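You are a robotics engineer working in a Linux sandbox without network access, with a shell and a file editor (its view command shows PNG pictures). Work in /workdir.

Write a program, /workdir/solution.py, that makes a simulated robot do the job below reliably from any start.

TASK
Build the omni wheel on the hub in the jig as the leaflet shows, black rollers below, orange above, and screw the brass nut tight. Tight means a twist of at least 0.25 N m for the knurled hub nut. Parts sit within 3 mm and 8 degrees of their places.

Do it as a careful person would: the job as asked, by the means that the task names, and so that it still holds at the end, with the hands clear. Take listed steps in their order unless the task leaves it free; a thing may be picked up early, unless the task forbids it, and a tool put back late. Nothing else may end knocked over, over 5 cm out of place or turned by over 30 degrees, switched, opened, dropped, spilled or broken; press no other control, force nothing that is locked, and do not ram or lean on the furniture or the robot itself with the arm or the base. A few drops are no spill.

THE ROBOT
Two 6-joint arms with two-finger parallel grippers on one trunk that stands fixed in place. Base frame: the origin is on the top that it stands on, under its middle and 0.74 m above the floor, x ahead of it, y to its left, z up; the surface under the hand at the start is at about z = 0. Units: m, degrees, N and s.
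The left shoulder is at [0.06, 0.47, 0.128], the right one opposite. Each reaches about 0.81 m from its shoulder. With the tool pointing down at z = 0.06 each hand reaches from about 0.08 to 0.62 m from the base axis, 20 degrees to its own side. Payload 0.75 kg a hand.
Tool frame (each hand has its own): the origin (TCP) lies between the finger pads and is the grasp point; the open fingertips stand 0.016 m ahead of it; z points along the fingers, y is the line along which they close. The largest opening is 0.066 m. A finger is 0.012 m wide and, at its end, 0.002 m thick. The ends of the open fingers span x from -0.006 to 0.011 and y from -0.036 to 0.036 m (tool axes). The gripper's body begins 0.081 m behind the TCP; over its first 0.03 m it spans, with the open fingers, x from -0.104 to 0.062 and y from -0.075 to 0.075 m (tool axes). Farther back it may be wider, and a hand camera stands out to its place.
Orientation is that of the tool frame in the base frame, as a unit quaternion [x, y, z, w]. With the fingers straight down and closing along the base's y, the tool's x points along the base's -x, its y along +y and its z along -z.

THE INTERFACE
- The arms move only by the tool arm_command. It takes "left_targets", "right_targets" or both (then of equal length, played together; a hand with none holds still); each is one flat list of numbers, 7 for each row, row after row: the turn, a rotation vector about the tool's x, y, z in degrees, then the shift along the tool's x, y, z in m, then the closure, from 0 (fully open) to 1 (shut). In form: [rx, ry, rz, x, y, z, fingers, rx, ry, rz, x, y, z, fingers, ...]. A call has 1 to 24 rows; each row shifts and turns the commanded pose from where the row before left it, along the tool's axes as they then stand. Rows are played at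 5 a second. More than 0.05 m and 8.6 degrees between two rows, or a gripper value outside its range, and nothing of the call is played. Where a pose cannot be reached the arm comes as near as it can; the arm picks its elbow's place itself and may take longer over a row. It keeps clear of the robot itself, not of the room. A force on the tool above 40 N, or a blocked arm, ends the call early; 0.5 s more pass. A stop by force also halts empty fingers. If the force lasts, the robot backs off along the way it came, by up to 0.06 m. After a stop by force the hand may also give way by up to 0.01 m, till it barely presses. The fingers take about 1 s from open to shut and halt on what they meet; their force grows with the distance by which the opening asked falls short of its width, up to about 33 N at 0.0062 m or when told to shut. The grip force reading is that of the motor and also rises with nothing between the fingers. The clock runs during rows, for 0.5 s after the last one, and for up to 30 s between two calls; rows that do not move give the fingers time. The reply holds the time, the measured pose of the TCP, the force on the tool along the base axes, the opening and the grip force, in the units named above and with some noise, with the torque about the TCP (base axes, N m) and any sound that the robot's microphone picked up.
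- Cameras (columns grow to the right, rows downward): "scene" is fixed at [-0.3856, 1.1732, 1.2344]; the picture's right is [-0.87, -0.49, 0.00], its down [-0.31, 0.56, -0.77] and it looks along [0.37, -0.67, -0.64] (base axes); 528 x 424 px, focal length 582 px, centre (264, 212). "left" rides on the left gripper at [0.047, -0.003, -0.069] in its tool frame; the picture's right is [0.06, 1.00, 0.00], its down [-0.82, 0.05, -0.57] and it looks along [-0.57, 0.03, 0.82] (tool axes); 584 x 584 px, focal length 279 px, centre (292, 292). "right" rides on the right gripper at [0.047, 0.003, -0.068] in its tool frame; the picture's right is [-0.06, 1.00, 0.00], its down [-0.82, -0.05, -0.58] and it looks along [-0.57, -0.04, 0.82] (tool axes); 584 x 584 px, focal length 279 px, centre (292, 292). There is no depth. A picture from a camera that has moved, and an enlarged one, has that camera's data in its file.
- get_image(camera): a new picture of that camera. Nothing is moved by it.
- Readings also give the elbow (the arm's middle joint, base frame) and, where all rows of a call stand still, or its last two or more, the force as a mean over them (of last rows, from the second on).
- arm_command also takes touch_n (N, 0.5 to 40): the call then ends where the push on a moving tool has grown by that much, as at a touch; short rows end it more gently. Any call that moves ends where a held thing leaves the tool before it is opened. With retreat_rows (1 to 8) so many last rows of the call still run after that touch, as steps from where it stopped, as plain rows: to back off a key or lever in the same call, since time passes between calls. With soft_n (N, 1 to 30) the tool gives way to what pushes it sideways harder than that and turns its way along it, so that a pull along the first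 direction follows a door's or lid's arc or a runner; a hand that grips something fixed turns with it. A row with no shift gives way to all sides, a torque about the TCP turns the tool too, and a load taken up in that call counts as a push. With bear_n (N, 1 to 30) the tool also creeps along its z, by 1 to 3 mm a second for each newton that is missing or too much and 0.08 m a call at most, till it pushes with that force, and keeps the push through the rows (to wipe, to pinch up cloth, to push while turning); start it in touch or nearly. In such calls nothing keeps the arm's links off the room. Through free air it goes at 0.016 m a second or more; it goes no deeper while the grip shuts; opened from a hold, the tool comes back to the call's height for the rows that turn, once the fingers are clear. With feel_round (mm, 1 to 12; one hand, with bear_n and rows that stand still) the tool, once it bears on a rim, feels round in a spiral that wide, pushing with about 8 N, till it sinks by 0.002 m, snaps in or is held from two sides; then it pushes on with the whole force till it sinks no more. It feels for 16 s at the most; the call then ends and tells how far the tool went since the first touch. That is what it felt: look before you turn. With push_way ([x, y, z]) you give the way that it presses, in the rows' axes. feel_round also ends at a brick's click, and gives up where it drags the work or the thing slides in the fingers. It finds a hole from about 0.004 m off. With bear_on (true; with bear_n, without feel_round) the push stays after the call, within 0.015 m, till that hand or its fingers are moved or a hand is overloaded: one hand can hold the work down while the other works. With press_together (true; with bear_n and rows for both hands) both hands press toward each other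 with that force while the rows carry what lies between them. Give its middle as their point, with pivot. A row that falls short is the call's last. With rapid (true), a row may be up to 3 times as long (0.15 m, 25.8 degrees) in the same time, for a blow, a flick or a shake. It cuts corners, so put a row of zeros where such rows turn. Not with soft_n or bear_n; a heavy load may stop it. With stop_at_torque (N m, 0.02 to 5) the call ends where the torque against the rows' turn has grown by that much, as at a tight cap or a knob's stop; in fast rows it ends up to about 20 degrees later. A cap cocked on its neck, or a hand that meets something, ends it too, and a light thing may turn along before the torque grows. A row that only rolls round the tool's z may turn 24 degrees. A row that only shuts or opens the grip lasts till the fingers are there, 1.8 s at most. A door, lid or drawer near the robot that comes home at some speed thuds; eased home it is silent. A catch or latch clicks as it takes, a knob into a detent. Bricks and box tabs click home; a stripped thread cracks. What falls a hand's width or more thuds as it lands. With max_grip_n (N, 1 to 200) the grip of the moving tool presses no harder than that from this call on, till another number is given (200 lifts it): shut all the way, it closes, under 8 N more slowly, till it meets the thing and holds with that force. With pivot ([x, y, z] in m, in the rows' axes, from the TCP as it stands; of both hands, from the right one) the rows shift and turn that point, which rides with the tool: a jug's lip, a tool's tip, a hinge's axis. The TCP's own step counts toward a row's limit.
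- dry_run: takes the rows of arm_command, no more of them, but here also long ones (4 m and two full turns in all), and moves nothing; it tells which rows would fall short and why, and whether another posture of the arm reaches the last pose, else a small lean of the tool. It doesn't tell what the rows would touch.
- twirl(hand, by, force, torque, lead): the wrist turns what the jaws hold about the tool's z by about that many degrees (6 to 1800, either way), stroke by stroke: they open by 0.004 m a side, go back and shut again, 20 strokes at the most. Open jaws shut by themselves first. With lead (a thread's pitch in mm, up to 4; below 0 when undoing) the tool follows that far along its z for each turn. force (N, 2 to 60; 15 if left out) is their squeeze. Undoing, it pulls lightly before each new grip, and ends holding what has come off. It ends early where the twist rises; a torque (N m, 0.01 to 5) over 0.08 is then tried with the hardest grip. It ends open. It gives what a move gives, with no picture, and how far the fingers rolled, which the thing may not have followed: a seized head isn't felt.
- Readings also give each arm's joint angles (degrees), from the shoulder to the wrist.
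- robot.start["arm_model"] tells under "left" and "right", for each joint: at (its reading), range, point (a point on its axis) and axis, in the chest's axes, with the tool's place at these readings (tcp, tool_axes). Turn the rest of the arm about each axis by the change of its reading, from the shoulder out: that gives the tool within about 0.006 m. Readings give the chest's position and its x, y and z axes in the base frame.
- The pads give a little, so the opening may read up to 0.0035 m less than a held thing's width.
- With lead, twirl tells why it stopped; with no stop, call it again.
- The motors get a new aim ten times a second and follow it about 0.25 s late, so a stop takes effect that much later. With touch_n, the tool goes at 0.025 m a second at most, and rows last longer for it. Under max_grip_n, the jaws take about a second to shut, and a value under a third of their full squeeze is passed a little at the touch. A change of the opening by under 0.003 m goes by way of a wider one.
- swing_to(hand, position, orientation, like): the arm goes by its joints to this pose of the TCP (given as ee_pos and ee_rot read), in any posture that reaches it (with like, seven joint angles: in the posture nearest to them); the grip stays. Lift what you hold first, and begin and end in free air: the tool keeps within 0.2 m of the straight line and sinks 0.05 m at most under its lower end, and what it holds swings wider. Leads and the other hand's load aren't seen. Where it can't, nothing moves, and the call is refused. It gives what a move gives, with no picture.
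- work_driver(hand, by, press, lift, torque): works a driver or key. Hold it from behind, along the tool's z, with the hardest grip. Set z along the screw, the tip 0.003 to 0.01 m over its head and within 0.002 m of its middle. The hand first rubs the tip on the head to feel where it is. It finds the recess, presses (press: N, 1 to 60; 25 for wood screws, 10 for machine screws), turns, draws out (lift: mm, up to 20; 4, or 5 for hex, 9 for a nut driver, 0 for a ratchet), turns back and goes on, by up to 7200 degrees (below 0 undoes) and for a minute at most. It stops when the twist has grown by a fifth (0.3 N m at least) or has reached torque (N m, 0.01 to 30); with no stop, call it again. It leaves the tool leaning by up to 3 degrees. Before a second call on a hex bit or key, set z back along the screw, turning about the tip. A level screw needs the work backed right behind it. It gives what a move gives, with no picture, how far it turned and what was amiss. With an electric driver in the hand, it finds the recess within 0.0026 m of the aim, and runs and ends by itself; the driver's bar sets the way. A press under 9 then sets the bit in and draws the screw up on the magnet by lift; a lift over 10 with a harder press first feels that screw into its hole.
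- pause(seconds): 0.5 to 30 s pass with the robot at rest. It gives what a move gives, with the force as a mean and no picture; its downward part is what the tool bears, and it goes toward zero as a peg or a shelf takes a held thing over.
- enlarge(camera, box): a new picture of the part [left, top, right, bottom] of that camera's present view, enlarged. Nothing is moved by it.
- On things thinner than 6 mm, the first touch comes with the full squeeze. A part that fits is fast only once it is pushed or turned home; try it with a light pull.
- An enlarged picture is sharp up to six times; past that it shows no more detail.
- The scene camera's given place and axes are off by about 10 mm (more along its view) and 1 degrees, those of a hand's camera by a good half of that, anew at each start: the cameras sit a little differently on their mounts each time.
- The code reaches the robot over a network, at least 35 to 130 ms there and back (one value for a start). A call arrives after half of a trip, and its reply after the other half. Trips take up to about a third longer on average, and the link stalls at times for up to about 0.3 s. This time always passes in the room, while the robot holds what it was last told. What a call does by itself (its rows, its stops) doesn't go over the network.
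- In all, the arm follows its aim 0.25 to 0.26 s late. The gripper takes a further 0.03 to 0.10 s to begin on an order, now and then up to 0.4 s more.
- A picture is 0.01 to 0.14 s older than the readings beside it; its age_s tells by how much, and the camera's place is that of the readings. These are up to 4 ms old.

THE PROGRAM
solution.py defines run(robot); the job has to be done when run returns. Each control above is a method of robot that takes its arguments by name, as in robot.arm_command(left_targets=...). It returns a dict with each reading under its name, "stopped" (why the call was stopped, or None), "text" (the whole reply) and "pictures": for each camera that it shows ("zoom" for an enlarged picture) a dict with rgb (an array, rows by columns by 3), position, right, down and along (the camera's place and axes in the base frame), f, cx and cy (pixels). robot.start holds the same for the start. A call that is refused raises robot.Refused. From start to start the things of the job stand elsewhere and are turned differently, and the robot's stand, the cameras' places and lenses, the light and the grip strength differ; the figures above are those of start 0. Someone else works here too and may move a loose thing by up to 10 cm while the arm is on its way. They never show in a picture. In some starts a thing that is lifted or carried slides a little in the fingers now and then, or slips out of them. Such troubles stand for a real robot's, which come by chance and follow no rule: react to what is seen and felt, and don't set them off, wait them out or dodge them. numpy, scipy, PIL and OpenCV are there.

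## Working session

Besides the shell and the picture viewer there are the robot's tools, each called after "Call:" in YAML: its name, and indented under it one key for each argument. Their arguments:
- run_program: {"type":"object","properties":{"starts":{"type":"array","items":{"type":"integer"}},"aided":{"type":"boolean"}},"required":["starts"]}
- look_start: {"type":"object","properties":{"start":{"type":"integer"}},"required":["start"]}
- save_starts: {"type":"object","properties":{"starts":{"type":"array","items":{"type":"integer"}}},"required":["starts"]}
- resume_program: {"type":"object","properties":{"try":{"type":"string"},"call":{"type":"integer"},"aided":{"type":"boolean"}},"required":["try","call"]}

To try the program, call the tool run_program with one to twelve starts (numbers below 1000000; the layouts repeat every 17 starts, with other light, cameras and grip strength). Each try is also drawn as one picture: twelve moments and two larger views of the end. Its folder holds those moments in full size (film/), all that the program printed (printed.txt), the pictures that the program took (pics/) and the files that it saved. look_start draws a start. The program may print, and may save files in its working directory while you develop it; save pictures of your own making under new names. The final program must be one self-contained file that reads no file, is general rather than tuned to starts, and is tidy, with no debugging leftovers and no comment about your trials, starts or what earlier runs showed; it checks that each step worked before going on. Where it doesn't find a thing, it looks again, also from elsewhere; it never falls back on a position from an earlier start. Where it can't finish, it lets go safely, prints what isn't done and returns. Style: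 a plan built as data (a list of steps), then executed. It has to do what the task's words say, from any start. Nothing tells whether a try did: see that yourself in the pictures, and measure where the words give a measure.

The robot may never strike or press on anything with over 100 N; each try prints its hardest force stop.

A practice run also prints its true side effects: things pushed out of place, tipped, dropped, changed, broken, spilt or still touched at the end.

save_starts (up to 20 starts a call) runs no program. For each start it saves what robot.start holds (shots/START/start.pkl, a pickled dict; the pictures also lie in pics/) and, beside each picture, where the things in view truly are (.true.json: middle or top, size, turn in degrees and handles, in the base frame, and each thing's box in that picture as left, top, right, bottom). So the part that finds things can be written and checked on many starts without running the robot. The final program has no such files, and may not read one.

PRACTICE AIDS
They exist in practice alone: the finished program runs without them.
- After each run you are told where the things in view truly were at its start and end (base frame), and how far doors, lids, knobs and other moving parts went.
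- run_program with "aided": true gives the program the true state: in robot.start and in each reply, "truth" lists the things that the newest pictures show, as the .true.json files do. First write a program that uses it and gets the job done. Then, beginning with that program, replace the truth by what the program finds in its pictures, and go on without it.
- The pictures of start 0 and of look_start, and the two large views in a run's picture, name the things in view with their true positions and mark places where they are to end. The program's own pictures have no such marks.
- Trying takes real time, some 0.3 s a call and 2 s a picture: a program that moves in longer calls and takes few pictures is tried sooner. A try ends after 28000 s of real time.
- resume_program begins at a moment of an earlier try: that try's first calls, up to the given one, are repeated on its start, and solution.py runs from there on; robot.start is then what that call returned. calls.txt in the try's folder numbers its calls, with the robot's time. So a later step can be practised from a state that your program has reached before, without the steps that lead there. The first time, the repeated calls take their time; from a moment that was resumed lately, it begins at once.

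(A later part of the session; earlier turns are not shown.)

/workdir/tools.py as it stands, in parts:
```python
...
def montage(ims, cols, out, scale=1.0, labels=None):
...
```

View /workdir/tmp/m1.png

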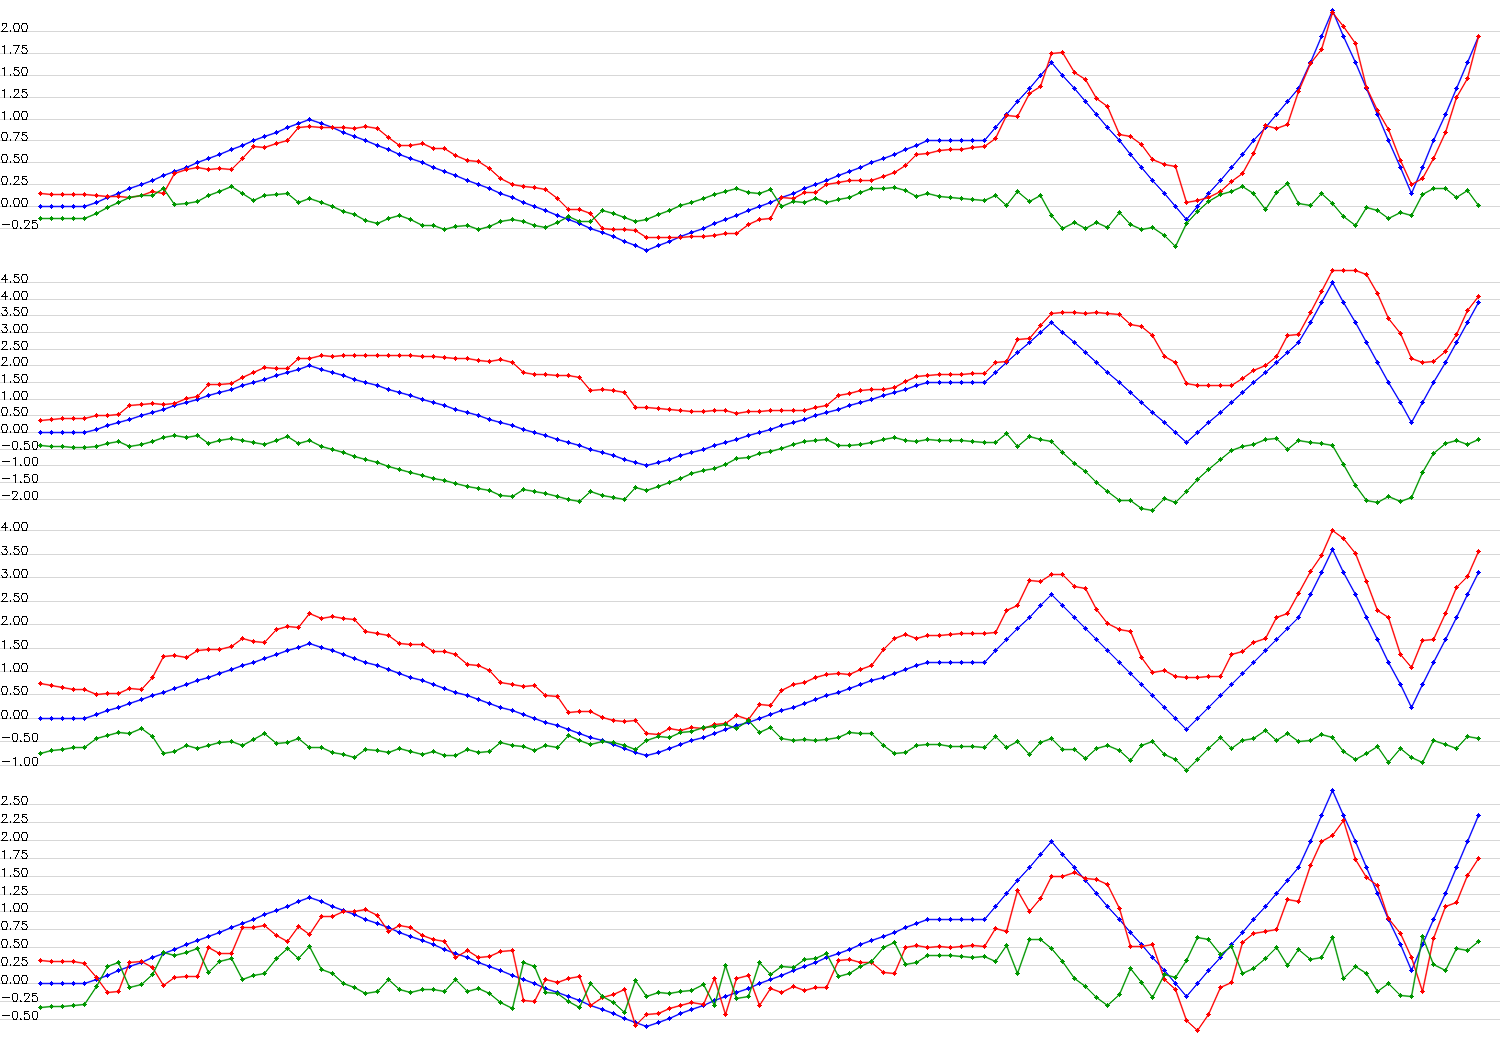

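```bash
cd /workdir && ls && cat src/a_base.py src/b_shapes.py
```

```text
build.sh
exp.py
exp_survey.py
fit0.py
lib.py
pics
runs
shapefit.py
shots
solution.py
src
start0
t1.py
t2.py
t3.py
t4.py
t5.py
t6.py
t7.py
t8.py
t9.py
tmp
tools.py
xlib.py
import cv2
import numpy as np
from scipy.spatial.transform import Rotation

MM = 0.001
EX, EY, EZ = np.eye(3)


# ---------------------------------------------------------------- geometry

def turn(axis, degrees):
    """Rotation matrix about a unit axis."""
    return cv2.Rodrigues(np.asarray(axis, float) * np.radians(degrees))[0]


def pose(rot=None, pos=(0, 0, 0)):
    out = np.eye(4)
    if rot is not None:
        out[:3, :3] = rot
    out[:3, 3] = pos
    return out


def shift(x=0.0, y=0.0, z=0.0):
    return pose(None, (x, y, z))


def spin(axis, degrees):
    return pose(turn(axis, degrees))


def inv(T):
    return pose(T[:3, :3].T, -T[:3, :3].T @ T[:3, 3])


def apply(T, points):
    return np.asarray(points) @ T[:3, :3].T + T[:3, 3]


def rotvec(rot):
    return Rotation.from_matrix(rot[:3, :3]).as_rotvec()


def twist(v):
    """Pose from a shift (m) and a rotation vector (rad)."""
    return pose(cv2.Rodrigues(np.array(v[3:], float))[0], v[:3])


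def untwist(T):
    return np.concatenate([T[:3, 3], rotvec(T)])


def norm(v):
    return float(np.linalg.norm(v))


def unit(v):
    return v / (np.linalg.norm(v, axis=-1, keepdims=True) + 1e-12)


def angle_of(rot):
    return float(np.degrees(norm(rotvec(rot))))


def heading(v):
    return float(np.degrees(np.arctan2(v[1], v[0])))


def wrap(degrees, period=360.0):
    return (degrees + period / 2) % period - period / 2


def rotation_between(a, b):
    axis = np.cross(a, b)
    return turn(unit(axis), np.degrees(np.arctan2(norm(axis), np.dot(a, b))))


def spread(*sigmas):
    """Standard deviations of a pose, from three in mm and three in degrees."""
    return np.concatenate([np.array(sigmas[:3]) * MM, np.radians(sigmas[3:])])


# ---------------------------------------------------------------- shapes of the parts

RIM = 73.5 * MM
SLOT_MID, SLOT_HALF, SLOT_END = 63.05 * MM, 2.5 * MM, 26.2 * MM


def ring(radius, corners=48, start=0.0):
    a = np.radians(start) + np.arange(corners) * 2 * np.pi / corners
    return radius * np.stack([np.cos(a), np.sin(a)], 1)


def hexagon(flat):
    """Hexagon with a flat side toward x."""
    return ring(flat / np.cos(np.pi / 6), 6, 30.0)


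def star(first_pocket, pocket, slotted):
    """Outline of a plate with six roller pockets; `pocket` gives two corners of one, in mm."""
    side = [*np.array(pocket) * MM]
    half = side[1][1]
    if slotted:
        near, far = SLOT_MID - SLOT_HALF, SLOT_MID + SLOT_HALF
        side += [(near, half), (near, SLOT_END), (far, SLOT_END), (far, half)]
    a = np.arcsin(half / RIM)
    arc = [(RIM * np.cos(t), RIM * np.sin(t)) for t in np.linspace(a, np.pi / 3 - a, 5)]
    back = np.array(side[::-1]) * (1, -1) @ turn(EZ, 60)[:2, :2].T
    sector = np.vstack([side, arc, back])
    return np.vstack([sector @ turn(EZ, first_pocket + 60 * k)[:2, :2].T for k in range(6)])


def along_outline(outline, step):
    """Evenly spaced points on a closed outline, clear of its corners, with their directions."""
    points, ways = [], []
    for a, b in zip(outline, np.roll(outline, -1, 0)):
        count = max(1, int(round(norm(b - a) / step)))
        points.append(a + (np.arange(count)[:, None] + 0.75) / (count + 0.5) * (b - a))
        ways.append(np.tile(unit(b - a), (count, 1)))
    return np.vstack(points), np.vstack(ways)


def lifted(flat, z):
    return np.column_stack([flat, np.full(len(flat), z)])


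class Prism:
    """An outline, with or without a hole, drawn up from one height to another."""
    CELL = 0.25 * MM

    def __init__(self, outline, low, high, hole=None, step=2.5 * MM, foot=False):
        self.low, self.high, self.outline = low, high, outline
        loops = [outline] if hole is None else [outline, hole[::-1]]
        points, ways = (np.vstack(v) for v in zip(*(along_outline(k, step) for k in loops)))
        self.points, self.ways = lifted(points, high), lifted(ways, 0.0)
        self.outward = np.cross(self.ways, EZ)
        self.foot = foot
        self.reach = np.abs(outline).max() + 2 * MM
        size = int(2 * self.reach / self.CELL) + 1
        solid = np.zeros((size, size), np.uint8)
        for loop, value in zip(loops, (1, 0)):
            cv2.fillPoly(solid, [np.int32((loop + self.reach) / self.CELL * 16)], value, shift=4)
        self.solid = cv2.erode(solid, np.ones((3, 3), np.uint8)).astype(bool)

    def edges(self, eye):
        points, ways = self.points, self.ways
        if self.foot:
            facing = np.einsum("ij,ij->i", self.outward, unit(eye - points)) > 0.1
            points = np.vstack([points, points[facing] - EZ * (self.high - self.low)])
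            ways = np.vstack([ways, ways[facing]])
        return points, ways

    def hides(self, points, eye):
        ray = eye - points
        rise = np.maximum(ray[:, 2], 1e-6)
        first = np.clip((self.low - points[:, 2]) / rise, 0, 1)
        last = np.clip((self.high - 0.2 * MM - points[:, 2]) / rise, 0, 1)
        part = first[:, None] + (last - first)[:, None] * np.linspace(0.05, 1, 8)
        flat = points[:, None, :2] + part[..., None] * ray[:, None, :2]
        cell = np.clip(np.rint((flat + self.reach) / self.CELL).astype(int), 0, len(self.solid) - 1)
        return self.solid[cell[..., 1], cell[..., 0]].any(1) & (last > first)


class Lathe:
    """A round body about z, from (height, radius) pairs; `rims` are its sharp circles, likewise."""

    def __init__(self, profile, rims, step=2.0 * MM, bore=0.0):
        self.z, self.r = np.array(profile, float).T
        self.bore = bore
        count = max(2, int(round((self.z[-1] - self.z[0]) / step)))
        self.stations = self.z[0] + (np.arange(count) + 0.5) / count * (self.z[-1] - self.z[0])
        circles = [ring(r, max(8, int(2 * np.pi * r / step))) for _, r in rims]
        self.points = np.vstack([lifted(c, z) for c, (z, _) in zip(circles, rims)] + [np.zeros((0, 3))])
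        self.ways = unit(np.cross(EZ, self.points))

    def radius(self, z):
        return np.interp(z, self.z, self.r, left=0.0, right=0.0)

    def edges(self, eye):
        z, tiny = self.stations, 0.2 * MM
        r = self.radius(z)
        slope = (self.radius(z + tiny) - self.radius(z - tiny)) / (2 * tiny)
        cosine = (r + slope * (eye[2] - z)) / max(norm(eye[:2]), 1e-9)
        z, r, slope, cosine = (v[np.abs(cosine) < 0.98] for v in (z, r, slope, cosine))
        points, ways = [self.points], [self.ways]
        for side in (1, -1):
            a = np.arctan2(eye[1], eye[0]) + side * np.arccos(cosine)
            points.append(np.column_stack([r * np.cos(a), r * np.sin(a), z]))
            ways.append(unit(np.column_stack([slope * np.cos(a), slope * np.sin(a), np.ones(len(a))])))
        return np.vstack(points), np.vstack(ways)

    def hides(self, points, eye):
        way = unit(eye - points)
        size = np.hypot(self.r.max(), (self.z[-1] - self.z[0]) / 2)
        nearest = np.einsum("ij,ij->i", EZ * (self.z[0] + self.z[-1]) / 2 - points, way)
        first = np.maximum(nearest - size, 0.0)
        last = np.maximum(nearest + size, first)
        length = first[:, None] + (last - first)[:, None] * np.linspace(0.0, 1.0, 28) ** 1.3
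        probe = points[:, None] + (length[..., None] + 0.4 * MM) * way[:, None]
        away = np.hypot(probe[..., 0], probe[..., 1])
        return ((away < self.radius(probe[..., 2]) - 0.08 * MM) & (away >= self.bore)).any(1)


class Wire:
    """Straight edges that hide nothing."""

    def __init__(self, lines, step=1.5 * MM):
        points, ways = [], []
        for a, b in np.array(lines, float):
            count = max(1, int(round(norm(b - a) / step)))
            points.append(a + (np.arange(count)[:, None] + 1.0) / (count + 1) * (b - a))
            ways.append(np.tile(unit(b - a), (count, 1)))
        self.points, self.ways = np.vstack(points), np.vstack(ways)

    def edges(self, eye):
        return self.points, self.ways

    def hides(self, points, eye):
        return np.zeros(len(points), bool)


class Group:
    """Shapes at fixed places; those in `covers` hide edges but add none."""

    def __init__(self, parts, covers=()):
        def placed(items):
            return [p if isinstance(p, tuple) else (p, np.eye(4)) for p in items]
        self.parts, self.covers = placed(parts), placed(covers)

    def edges(self, eye):
        all_points, all_ways = [], []
        for shape, T in self.parts:
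            points, ways = shape.edges(apply(inv(T), eye))
            all_points.append(apply(T, points))
            all_ways.append(ways @ T[:3, :3].T)
        return np.vstack(all_points), np.vstack(all_ways)

    def hides(self, points, eye):
        hidden = np.zeros(len(points), bool)
        for shape, T in self.parts + self.covers:
            back = inv(T)
            hidden |= shape.hides(apply(back, points), apply(back, eye))
        return hidden
```

```bash
cd /workdir && cat src/c_vision.py src/e_kin.py src/f_arm.py
```

```text
# ---------------------------------------------------------------- pictures and edge fitting

class Picture:
    """A camera picture. Poses fitted in it are in the camera's frame (right, down, along)."""

    def __init__(self, data):
        self.rgb = np.asarray(data["rgb"])
        self.f, self.centre = float(data["f"]), np.array([data["cx"], data["cy"]], float) - 0.5
        self.size = np.array(self.rgb.shape[1::-1])
        axes = np.column_stack([data["right"], data["down"], data["along"]])
        self.stated = pose(Rotation.from_matrix(axes).as_matrix(), data["position"])
        self.tone = np.sqrt(cv2.GaussianBlur(self.rgb.astype(np.float32), (0, 0), 0.8) + 6.0)
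        self.blind = np.zeros(self.rgb.shape[:2], bool)
        self._slopes = {}

    def pixels(self, points):
        return points[..., :2] / np.maximum(points[..., 2:], 1e-3) * self.f + self.centre

    def rays(self, pixels):
        flat = (np.asarray(pixels, float) - self.centre) / self.f
        return np.concatenate([flat, np.ones(flat.shape[:-1] + (1,))], -1)

    def shows(self, pixels, border=3):
        inside = ((pixels >= border) & (pixels <= self.size - 1 - border)).all(-1)
        cell = np.clip(np.rint(pixels).astype(int), 0, self.size - 1)
        return inside & ~self.blind[cell[..., 1], cell[..., 0]]

    def read(self, image, pixels):
        pixels = pixels.astype(np.float32)
        return cv2.remap(image, pixels[..., 0], pixels[..., 1], cv2.INTER_LINEAR, borderMode=cv2.BORDER_REPLICATE)

    def slopes(self, blur):
        """Edge strength, capped and blurred, for each of eight edge directions."""
        if blur not in self._slopes:
            gx, gy = (cv2.Sobel(self.tone, cv2.CV_32F, *d, scale=0.125) for d in ((1, 0), (0, 1)))
            xx, yy, xy = (gx * gx).sum(2), (gy * gy).sum(2), (gx * gy).sum(2)
            power = np.sqrt(xx + yy)
            level = np.where(self.blind, 0, power ** 2 / (power ** 2 + 0.2 ** 2)).astype(np.float32)
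            way = np.arctan2(2 * xy, xx - yy)
            layers = [level * np.maximum(np.cos(way - k * np.pi / 4), 0) ** 2 for k in range(8)]
            self._slopes[blur] = np.stack([cv2.GaussianBlur(v - 0.25 * level, (0, 0), blur) for v in layers])
        return self._slopes[blur]


def visible_edges(pic, shape, T, covers=()):
    """Edge points of a shape that the picture shows: own frame, pixels, and pixel normals."""
    eye = inv(T)[:3, 3]
    points, ways = shape.edges(eye)
    seen = apply(T, points)
    pixels = pic.pixels(seen)
    keep = pic.shows(pixels) & (seen[:, 2] > 0.02)
    keep[keep] = ~shape.hides(points[keep], eye)
    for cover, place in covers:
        keep[keep] = ~cover.hides(apply(inv(place), seen[keep]), inv(place)[:3, 3])
    run = unit(pic.pixels(apply(T, points + 1e-4 * ways)) - pixels)[keep]
    return points[keep], pixels[keep], np.column_stack([-run[:, 1], run[:, 0]])


def edge_offsets(pic, pixels, normals, reach):
    """Edges met along each normal: their offsets (px) and strengths, the strongest five."""
    steps = np.arange(-int(reach) - 2, int(reach) + 3, dtype=float)
    line = pixels[:, None] + steps[None, :, None] * normals[:, None]
    side = normals[:, None, ::-1] * (1, -1)
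    tone = sum(pic.read(pic.tone, line + k * side) for k in (-1.5, 0.0, 1.5)) / 3
    slope = np.linalg.norm(tone[:, 2:] - tone[:, :-2], axis=2) / 2
    before, here, after = slope[:, :-2], slope[:, 1:-1], slope[:, 2:]
    peak = (here > before) & (here >= after) & pic.shows(line[:, 2:-2], 1)
    offset = steps[2:-2] + np.clip(0.5 * (before - after) / np.minimum(before - 2 * here + after, -1e-6), -0.5, 0.5)
    strength = np.where(peak & (here > 0.06), here ** 2 / (here ** 2 + 0.22 ** 2), 0.0)
    best = np.argsort(-strength, axis=1)[:, :5]
    return np.take_along_axis(offset, best, 1), np.take_along_axis(strength, best, 1)


class Fit:
    def __init__(self, T, score=0.0, count=0, info=None):
        self.T, self.score, self.count = T, score, count
        self.info = np.zeros((6, 6)) if info is None else info


def slide(pic, shape, T, reach, covers=()):
    """Move a shape across the picture, by up to `reach` metres, to where its edges match best."""
    points, pixels, normals = visible_edges(pic, shape, T, covers)
    if len(points) < 8:
        return Fit(T)
    skip = max(1, len(points) // 160)
    middle = apply(T, points.mean(0))
    radius = reach * pic.f / middle[2]
    step = max(1, int(radius / 14))
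    layers = pic.slopes(max(1.5, float(step)))
    way = np.rint(np.arctan2(normals[::skip, 1], normals[::skip, 0]) / np.pi * 8).astype(int) % 8
    grid = np.arange(-int(radius / step + 1), int(radius / step + 1) + 1) * step
    cell = np.rint(pixels[::skip]).astype(int)
    cols = np.clip(cell[:, :1] + grid, 0, pic.size[0] - 1)
    rows = np.clip(cell[:, 1:] + grid, 0, pic.size[1] - 1)
    match = layers[way[:, None, None], rows[:, :, None], cols[:, None, :]].mean(0)
    match *= 1 - 0.15 * (grid[:, None] ** 2 + grid[None] ** 2) / grid[-1] ** 2
    row, col = np.unravel_index(match.argmax(), match.shape)
    move = np.array([grid[col], grid[row], 0.0]) * middle[2] / pic.f
    return Fit(pose(T[:3, :3], T[:3, 3] + move), float(match.max()), len(points))


def refine(pic, shape, T, sigma, reach=2.5 * MM, covers=(), prior=None):
    """Fit a shape's edges to the picture's, held to the prior pose by `sigma` (own frame)."""
    prior = T if prior is None else prior
    stiff = np.diag(1 / np.asarray(sigma) ** 2)
    fit = Fit(T)
    for shrink in (1.0, 0.6, 0.35, 0.2, 0.0, 0.0):
        points, pixels, normals = visible_edges(pic, shape, T, covers)
        if len(points) < 8:
            return Fit(T)
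        scale = pic.f / np.median(apply(T, points)[:, 2])
        fine = max(0.9, 0.25 * MM * scale)
        width = max(fine, shrink * reach * scale)
        offsets, strength = edge_offsets(pic, pixels, normals, 2.5 * width)
        for _ in range(3):
            seen = apply(T, points)
            miss = offsets - np.einsum("ij,ij->i", pic.pixels(seen) - pixels, normals)[:, None]
            like = strength * np.exp(-0.5 * (miss / width) ** 2)
            pick = like.argmax(1)[:, None]
            miss, weight = np.take_along_axis(miss, pick, 1)[:, 0], like.max(1)
            pull = np.column_stack([normals, -np.einsum("ij,ij->i", normals, seen[:, :2] / seen[:, 2:])])
            pull = (pull * pic.f / seen[:, 2:]) @ T[:3, :3]
            jac = np.hstack([pull, np.cross(points, pull)])
            info = (jac.T * weight) @ jac / (4 * width ** 2)
            push = jac.T @ (weight * miss) / (4 * width ** 2) + stiff @ untwist(inv(T) @ prior)
            T = T @ twist(np.linalg.solve(info + stiff, push))
        fit = Fit(T, float(weight.mean()), len(points), info)
    return fit


# ---------------------------------------------------------------- the arms

class Chain:
    """Kinematics of one arm, from the model that the robot gives."""

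    def __init__(self, model, chest):
        self.used = [k for k, (low, high) in enumerate(model["range"]) if high > low]
        self.zero = np.radians(np.array(model["at"])[self.used])
        self.limits = np.radians(np.array(model["range"])[self.used])
        self.points = apply(chest, np.array(model["point"])[self.used])
        self.axes = unit(np.array(model["axis"])[self.used]) @ chest[:3, :3].T
        tool = Rotation.from_matrix(np.array(model["tool_axes"]).T).as_matrix()
        self.tool = chest @ pose(tool, model["tcp"])
        self.shoulder = self.points[1]

    def forward(self, q):
        """Tool pose, and each joint's point and axis."""
        rot, pos = np.eye(3), np.zeros(3)
        points, axes = np.empty((6, 3)), np.empty((6, 3))
        for k in range(6):
            points[k], axes[k] = rot @ self.points[k] + pos, rot @ self.axes[k]
            rot = rot @ cv2.Rodrigues(self.axes[k] * (q[k] - self.zero[k]))[0]
            pos = points[k] - rot @ self.points[k]
        return pose(rot, pos) @ self.tool, points, axes

    def jacobian(self, q):
        T, points, axes = self.forward(q)
        return T, np.vstack([np.cross(axes, T[:3, 3] - points).T, axes.T])

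    def inverse(self, target, q):
        """Joint angles near `q` that give the pose, or None. Joint limits are not applied."""
        q = np.array(q, float)
        for _ in range(40):
            T, jac = self.jacobian(q)
            miss = np.concatenate([target[:3, 3] - T[:3, 3], cv2.Rodrigues(target[:3, :3] @ T[:3, :3].T)[0][:, 0]])
            if norm(miss) < 1e-6:
                return q
            step = np.linalg.solve(jac.T @ jac + 1e-6 * np.eye(6), jac.T @ miss)
            q += step * min(1.0, 0.5 / np.abs(step).max())
            q[2] = max(q[2], 0.02)
        return None

    def slack(self, q):
        """Degrees from the nearest joint limit."""
        if q is None:
            return -90.0
        return float(np.degrees(np.minimum(q - self.limits[:, 0], self.limits[:, 1] - q).min()))


class Trouble(Exception):
    """A step did not work as planned."""


FULL_OPENING = 66 * MM
DOWN = np.diag([-1.0, 1.0, -1.0])


class Arm:
    """One arm. Poses are true poses of the tool: the readings, corrected by the calibration."""

    def __init__(self, robot, side):
        start = robot.start
        self.robot, self.side = robot, side
        self.sign = 1 if side == "left" else -1
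        self.chain = Chain(start["arm_model"][side], pose(np.array(start["chest axes"]).T, start["chest position"]))
        self.offsets = np.zeros(6)
        self.q = np.radians(np.array(start[side + "_joint angles"])[self.chain.used])
        self.take(start)
        self.stated_mount = inv(self.read) @ Picture(start["pictures"][side]).stated
        self.mount = self.stated_mount.copy()
        self.closure = 0.0
        self.aim, self.aim_known = self.q.copy(), False
        self.lag = {1: np.radians([0.2, -0.2, -0.15, 0.1, 0.35, 0.25]),
                    -1: np.radians([-0.2, -1.3, -1.0, -0.1, -0.15, -0.25])}

    def take(self, reply):
        """Keep the readings of a reply."""
        side = self.side
        self.read = pose(Rotation.from_quat(reply[side + "_ee_rot"]).as_matrix(), reply[side + "_ee_pos"])
        listed = np.radians(np.array(reply[side + "_joint angles"])[self.chain.used])
        solved = self.chain.inverse(self.read, listed)
        self.q = listed if solved is None else solved
        self.opening = float(reply[side + "_opening"])
        self.force = np.array(reply[side + "_contact_force"])
        return reply

    @property
    def tool(self):
        return self.chain.forward(self.q + self.offsets)[0]

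    def facing(self, point):
        """Heading from the shoulder to a point."""
        return heading(np.asarray(point)[:2] - self.chain.shoulder[:2])

    def outward(self, azimuth, radius, z, lean=0.0, roll=0.0):
        """A pose given about the shoulder, with the fingers leaning outward."""
        around = turn(EZ, azimuth)
        place = around @ [radius, 0, z] + self.chain.shoulder * (1, 1, 0)
        return pose(around @ turn(EY, -lean) @ turn(EZ, roll) @ DOWN, place)

    def solve(self, T, near=None):
        """Joint readings that put the tool at a pose, or None."""
        if near is None:
            azimuth = self.facing(T[:3, 3])
            roll = heading(-T[:3, 0]) - azimuth
            near = np.radians([-self.sign * azimuth, 10, 80, 0, 80, self.sign * wrap(roll)])
        q = self.chain.inverse(T, near + self.offsets)
        return None if q is None else q - self.offsets

    def swing(self, q):
        """Go to joint angles through free air; afterwards the commanded pose is known exactly."""
        aim = q + (self.lag[1] + self.lag[-1]) / 2
        T = self.chain.forward(aim)[0]
        like = np.zeros(7)
        like[self.chain.used] = np.degrees(aim)
        reply = self.take(self.robot.swing_to(hand=self.side, position=T[:3, 3].tolist(), like=like.tolist(),
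                                              orientation=Rotation.from_matrix(T[:3, :3]).as_quat().tolist()))
        self.aim, self.aim_known = aim, not reply["stopped"]
        return reply

    def play(self, aims, **options):
        """Send joint aims as rows. False if the robot stopped early."""
        rows, last = [], self.chain.forward(self.aim)[0]
        for aim in aims:
            step = untwist(inv(last) @ self.chain.forward(aim)[0])
            count = int(max(norm(step[:3]) / 0.04, np.degrees(norm(step[3:])) / 7.5)) + 1
            for part in np.arange(1, count + 1) / count:
                T = self.chain.forward(self.aim + part * (aim - self.aim))[0]
                step = untwist(inv(last) @ T)
                rows.append([*np.degrees(step[3:]), *step[:3], self.closure])
                last = T
            self.aim = np.array(aim)
        for chunk in np.array_split(np.array(rows), (len(rows) + 23) // 24):
            reply = self.take(self.robot.arm_command(**{self.side + "_targets": chunk.ravel().tolist()}, **options))
            if reply["stopped"]:
                self.aim, self.aim_known = self.q + (self.lag[1] + self.lag[-1]) / 2, False
                return False
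        return True

    def follow(self, path, free=True, still=np.radians(0.03)):
        """Run along joint angles. Each aim is set ahead by the joint's friction; free moves teach how far."""
        start, aims = self.q.copy(), []
        mark, ahead, run = self.q.copy(), self.aim - self.q, np.zeros(6)
        for q in path:
            step = np.where(np.abs(q - mark) > still, q - mark, 0.0)
            ahead = np.where(step > 0, self.lag[1], np.where(step < 0, self.lag[-1], ahead))
            run = np.where(step * run >= 0, run + step, step)
            mark = mark + step
            aims.append(mark + ahead)
        if not self.play(aims + aims[-1:]):
            return False
        for k in np.flatnonzero(run) if free else ():
            way = int(np.sign(run[k]))
            short = (mark[k] - self.q[k]) * way
            if abs(self.q[k] - start[k]) < 0.3 * min(abs(run[k]), np.radians(0.3)):
                short = min(short, np.radians(0.25))
            self.lag[way][k] += way * short
        return True

    def miss(self, T):
        """How far the tool is from a pose: metres, with a degree counted as one millimetre."""
        error = inv(T) @ self.tool
        return norm(error[:3, 3]) + max(0.0, angle_of(error) - 0.2) * MM

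    def straight(self, T, step):
        """Joint angles along the straight line to a pose, easing in and out."""
        start = self.tool
        whole = untwist(inv(start) @ T)
        count = int(max(norm(whole[:3]) / step, np.degrees(norm(whole[3:])) / 4)) + 1
        parts = np.arange(1, count + 1) / count
        path, q = [], self.q
        for part in parts + 0.5 * (0.5 - 0.5 * np.cos(np.pi * parts) - parts):
            q = self.solve(start @ twist(part * whole), q)
            if self.chain.slack(q) < 1:
                raise Trouble("the %s arm cannot reach the pose" % self.side)
            path.append(q)
        return path

    def move(self, T, step=8 * MM, within=1.0 * MM, tries=3):
        """Go straight to a pose in free air, and correct what friction leaves."""
        for _ in range(tries):
            if self.miss(T) <= within:
                break
            if not self.follow(self.straight(T, step)):
                raise Trouble("the %s arm was stopped" % self.side)
        return self.miss(T) <= within

    def grip(self, opening, rows=2):
        self.closure = float(np.clip(1 - opening / FULL_OPENING, 0, 1))
        self.play([self.aim] * rows)
```

```bash
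cd /workdir && cat exp_survey.py tools.py; cat exp.py; ls runs
```

```text
import pickle
def run(robot):
    A={s:Arm(robot,s) for s in ('left','right')}; out=[]
    for s,a in A.items(): a.swing(a.solve(a.outward(a.sign*5,0.22,0.24)))
    if robot.start['left_ee_pos'][1]==0.1073:
      a=A['left']; rng=np.random.default_rng(0)
      for az,r,lean in ((-58,0.52,5),(-20,0.3,0)):
        T=a.outward(az,r,0.14,lean,40); a.move(T,0.025,tries=1); print('arrive',(a.tool-T)[:3,3]*1000,np.degrees(a.aim-a.q))
        for k in range(12):
            d=rng.normal(size=3)*[1,1,3][k%3]*MM-EZ*0.008*(k%4==0)+EZ*0.008*(k%4==2); T=shift(*d)@T; L=[]
            for i in range(4):
                a.move(T,0.004,within=0.00025,tries=1); L.append(a.miss(T)*1000)
            p=a.tool; a.take(robot.pause(seconds=2)); print(np.round(d*1000,1),np.round(L,2),'creep',np.round((a.tool-p)[:3,3]*1000,2))
        print(np.degrees(a.lag[1]).round(2),np.degrees(a.lag[-1]).round(2))
    for s,a in A.items():
        for r,z,lean,azs in ((0.16,0.24,0,(0,-85)),(0.27,0.24,10,(-75,-10)),(0.40,0.24,20,(2,-35,-72))):
            for az in azs:
                a.swing(a.solve(a.outward(a.sign*az,r,z,lean)))
                out.append((s,'wide',a.opening,robot.get_image(camera=s)['pictures'][s]))
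                if (r,az)==(0.27,-75):
                    for op in (0.025,0.066):
                        a.grip(op); out.append((s,'zoom',a.opening,robot.enlarge(camera=s,box=[142,140,442,440])['pictures']['zoom']))
        a.swing(a.solve(a.outward(a.sign*5,0.22,0.24)))
    pickle.dump(({k:v for k,v in robot.start.items()},out),open('survey.pkl','wb'))
import numpy as np, cv2, json, pickle
from PIL import Image, ImageDraw
def montage(ims, cols, out, scale=1.0, labels=None):
    ims=[np.array(Image.open(i).convert('RGB')) if isinstance(i,str) else i for i in ims]
    ims=[cv2.resize(i,None,fx=scale,fy=scale,interpolation=cv2.INTER_AREA if scale<1 else cv2.INTER_CUBIC) for i in ims]
    h=max(i.shape[0] for i in ims); w=max(i.shape[1] for i in ims)
    rows=(len(ims)+cols-1)//cols
    M=np.zeros((rows*h,cols*w,3),np.uint8)
    for k,i in enumerate(ims):
        if i.ndim==2: i=np.stack([i]*3,-1)
        i=np.ascontiguousarray(i)
        if labels: cv2.putText(i,str(labels[k]),(4,16),cv2.FONT_HERSHEY_SIMPLEX,0.55,(255,255,0),1,cv2.LINE_AA)
        M[k//cols*h:k//cols*h+i.shape[0],k%cols*w:k%cols*w+i.shape[1]]=i
    Image.fromarray(M).save(out)
def loadpic(path):
    p=json.load(open(path.replace('.png','.json'))); p={k:np.array(v) if isinstance(v,list) else v for k,v in p.items()}
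    p['rgb']=np.array(Image.open(path).convert('RGB')); return p
def camR(p): return np.array([p['right'],p['down'],p['along']]).T
def draw(pic,items,up=1):
    import lib
    im=cv2.resize(pic.rgb,None,fx=up,fy=up,interpolation=cv2.INTER_CUBIC)
    for k,it in enumerate(items):
        shape,T=it[:2]; cov=it[2] if len(it)>2 else ()
        _,px,_=lib.visible_edges(pic,shape,T,cov)
        for u in px: cv2.circle(im,tuple(np.int32(((u+0.5)*up-0.5)*16)),14,[(255,0,0),(0,255,0),(255,0,255),(0,255,255),(255,255,0)][k%5],-1,cv2.LINE_AA,4)
    return im
np.set_printoptions(precision=2,suppress=True,linewidth=200)
def runpics(d):
    "pictures of an exploration run with the readings at that time"
    import glob
    log=pickle.load(open(d+'/log.pkl','rb')); fs=sorted(f for f in glob.glob(d+'/pics/*.png') if not f.split('/')[-1].startswith('000'))
    out=[];last=None;k=0
    for n,a,r,p in log:
        if 'left_ee_pos' in r: last=r
        for c in p: out.append((fs[k],last,n,a)); k+=1
    return out
def acquire(pic,sh,T0,reach=0.03,scales=(0.92,0.96,1,1.04,1.08),sig=(20,20,20,5,5,5)):
    from lib import slide,refine,spread
    best=None
    for s in scales:
        T=T0.copy(); T[:3,3]*=s
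        f=slide(pic,sh,T,reach); f=refine(pic,sh,f.T,spread(*sig),0.004)
        if best is None or f.score>best.score: best=f
    return refine(pic,sh,best.T,spread(*sig),0.002)
def plot(series,w=1500,h=260,grid=None):
    im=np.full((h,w,3),255,np.uint8); lo=min(np.min(s) for s in series); hi=max(np.max(s) for s in series); n=max(len(s) for s in series)
    Y=lambda v:(h-10-(v-lo)/(hi-lo+1e-9)*(h-20))
    if grid:
        for g in np.arange(np.ceil(lo/grid),hi/grid): cv2.line(im,(0,int(Y(g*grid))),(w,int(Y(g*grid))),(215,215,215)); cv2.putText(im,'%.2f'%(g*grid),(0,int(Y(g*grid))),0,0.4,(0,0,0))
    for s,c in zip(series,[(0,0,255),(255,0,0),(0,150,0),(200,0,200)]):
        P=np.int32(np.column_stack([40+np.arange(len(s))*(w-50)/n,Y(np.array(s))])); cv2.polylines(im,[P],False,c,1,cv2.LINE_AA)
        for p in P: cv2.circle(im,tuple(p),2,c,-1)
    return im
import pickle
def run(robot):
    A={s:Arm(robot,s) for s in ('left','right')}; out=[]
    for s,a in A.items(): a.swing(a.solve(a.outward(a.sign*5,0.22,0.24)))
    a=A['left']; a.swing(a.solve(a.outward(-40,0.5,0.12,5,40)))
    def rec(tag):
        p=robot.enlarge(camera='left',box=[280,280,300,300])['pictures']['zoom']
        q=a.chain.inverse(Picture(p).stated@inv(a.stated_mount),a.q); out.append((tag,a.aim.copy(),q,a.q.copy(),a.force))
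    d=np.radians([0.05,0.1,0.08,0.04,0.06,0.06])
    for k in range(5): a.play([a.aim]); rec('hold')
    for sg,n in ((1,20),(-1,30),(1,25)):
        for k in range(n): a.play([a.aim+sg*d]); rec('step')
    for k in range(5): a.play([a.aim]); rec('hold')
    for sg,n in ((1,6),(-1,12),(1,10)):
        for k in range(n): a.play([a.aim+sg*d*3]); rec('big')
    for sg,n in ((1,3),(-1,7),(1,6)):
        for k in range(n): a.play([a.aim+sg*d*i for i in range(1,7)]); rec('ramp')
    pickle.dump(out,open('sys.pkl','wb'))
002_start1
003_start0
004_start0
005_start0
006_start0
006_start17
007_start0
008_start0
009_start0
```

View /workdir/start0/pics/000_scene.png

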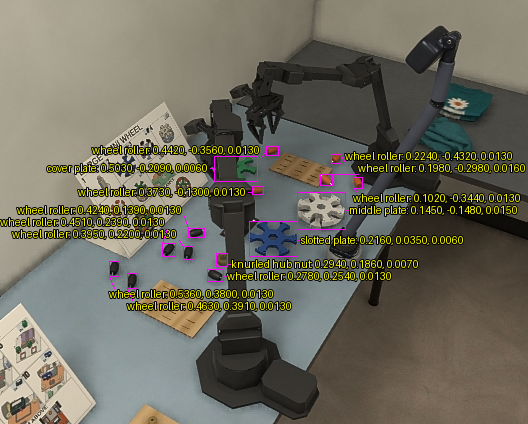

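```bash
cd /workdir && ls shots/0 shots/0/pics runs/008_start0 runs/008_start0/pics | head -80; cat shots/0/pics/*scene.true.json | head -c 3000
```

```text
runs/008_start0:
calls.txt
film
film.png
pics
printed.txt
solution.py
survey.pkl

runs/008_start0/pics:
000_left.json
000_left.png
000_right.json
000_right.png
000_scene.json
000_scene.png
149_left.json
149_left.png
151_left.json
151_left.png
154_left.json
154_left.png
156_zoom.json
156_zoom.png
158_zoom.json
158_zoom.png
160_left.json
160_left.png
162_left.json
162_left.png
164_left.json
164_left.png
167_left.json
167_left.png
170_right.json
170_right.png
172_right.json
172_right.png
174_right.json
174_right.png
176_zoom.json
176_zoom.png
179_zoom.json
179_zoom.png
181_right.json
181_right.png
183_right.json
183_right.png
185_right.json
185_right.png
187_right.json
187_right.png

shots/0:
pics
start.pkl

shots/0/pics:
000_left.json
000_left.png
000_left.true.json
000_right.json
000_right.png
000_right.true.json
000_scene.json
000_scene.png
000_scene.true.json
{"time_s": 0.0, "things": [{"name": "slotted plate", "centre": [0.216, 0.035, 0.006], "size": [0.141, 0.147, 0.012], "yaw": 178.0, "tilt": 0, "foot_top_z": [0.0, 0.012], "box": [249, 221, 297, 256]}, {"name": "middle plate", "centre": [0.145, -0.148, 0.015], "size": [0.147, 0.147, 0.03], "yaw": -167.0, "tilt": 0, "foot_top_z": [0.0, 0.03], "box": [297, 192, 345, 229]}, {"name": "cover plate", "centre": [0.503, -0.209, 0.006], "size": [0.147, 0.141, 0.012], "yaw": 76.0, "tilt": 0, "foot_top_z": [0.0, 0.012], "box": [214, 156, 257, 181]}, {"name": "wheel roller", "centre": [0.395, 0.22, 0.013], "size": [0.05, 0.025, 0.025], "yaw": -65.0, "tilt": 0, "foot_top_z": [0.0, 0.025], "box": [183, 246, 193, 259]}, {"name": "wheel roller", "centre": [0.278, 0.254, 0.013],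 "size": [0.05, 0.025, 0.025], "yaw": -179.0, "tilt": 0, "foot_top_z": [0.0, 0.025], "box": [207, 269, 223, 281]}, {"name": "wheel roller", "centre": [0.536, 0.38, 0.013], "size": [0.05, 0.025, 0.025], "yaw": 121.0, "tilt": 0, "foot_top_z": [0.0, 0.025], "box": [109, 261, 119, 276]}, {"name": "wheel roller", "centre": [0.451, 0.239, 0.013], "size": [0.05, 0.025, 0.025], "yaw": -84.0, "tilt": 0, "foot_top_z": [0.0, 0.025], "box": [162, 243, 175, 256]}, {"name": "wheel roller", "centre": [0.463, 0.391, 0.013], "size": [0.05, 0.025, 0.025], "yaw": -61.0, "tilt": 0, "foot_top_z": [0.0, 0.025], "box": [127, 273, 137, 288]}, {"name": "wheel roller", "centre": [0.424, 0.139, 0.013], "size": [0.05, 0.025, 0.025], "yaw": -125.0, "tilt": 0, "foot_top_z": [0.0, 0.025], "box": [188, 228, 204, 237]}, {"name": "wheel roller", "centre": [0.224, -0.432, 0.013], "size": [0.05, 0.025, 0.025], "yaw": 86.0, "tilt": 0, "foot_top_z": [0.0, 0.025], "box": [331, 154, 341, 163]}, {"name": "wheel roller", "centre": [0.458, -0.048, 0.013], "size": [0.05, 0.025, 0.025], "yaw": -33.0, "tilt": 0, "foot_top_z": [0.0, 0.025]}, {"name": "wheel roller", "centre": [0.373, -0.13, 0.013], "size": [0.05, 0.025, 0.025], "yaw": -138.0, "tilt": 0, "foot_top_z": [0.0, 0.025], "box": [252, 186, 263, 194]}, {"name": "wheel roller", "centre": [0.198, -0.298, 0.016], "size": [0.05, 0.025, 0.025], "yaw": 170.0, "tilt": 22, "foot_top_z": [-0.006, 0.038], "box": [320, 174, 332, 185]}, {"name": "wheel roller", "centre": [0.442, -0.356, 0.013], "size": [0.05, 0.025, 0.025], "yaw": 62.0, "tilt": 0, "foot_top_z": [0.0, 0.025], "box": [266, 146, 278, 155]}, {"name": "wheel roller", "centre": [0.102, -0.344, 0.013], "size": [0.05, 0.025, 0.025], "yaw": -47.0, "tilt": 0, "foot_top_z": [0.0, 0.025], "box": [353, 177, 362, 188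]}, {"name": "knurled hub nut", "centre": [0.294, 0.186, 0.007], "size": [0.042, 0.042, 0.014], "yaw": -85.0, "tilt": 0, "foot_top_z": [0.0, 0.014], "box": [216, 253, 227, 266]}]}
```

```bash
cd /workdir && python -c "
from tools import *
st,out=pickle.load(open('runs/008_start0/survey.pkl','rb'))
montage([o[3]['rgb'] for o in out if o[1]=='wide'],5,'tmp/m1.png',0.65,labels=[o[0]+str(k) for k,o in enumerate(o for o in out if o[1]=='wide')])
"
```

```text
(no output)
```

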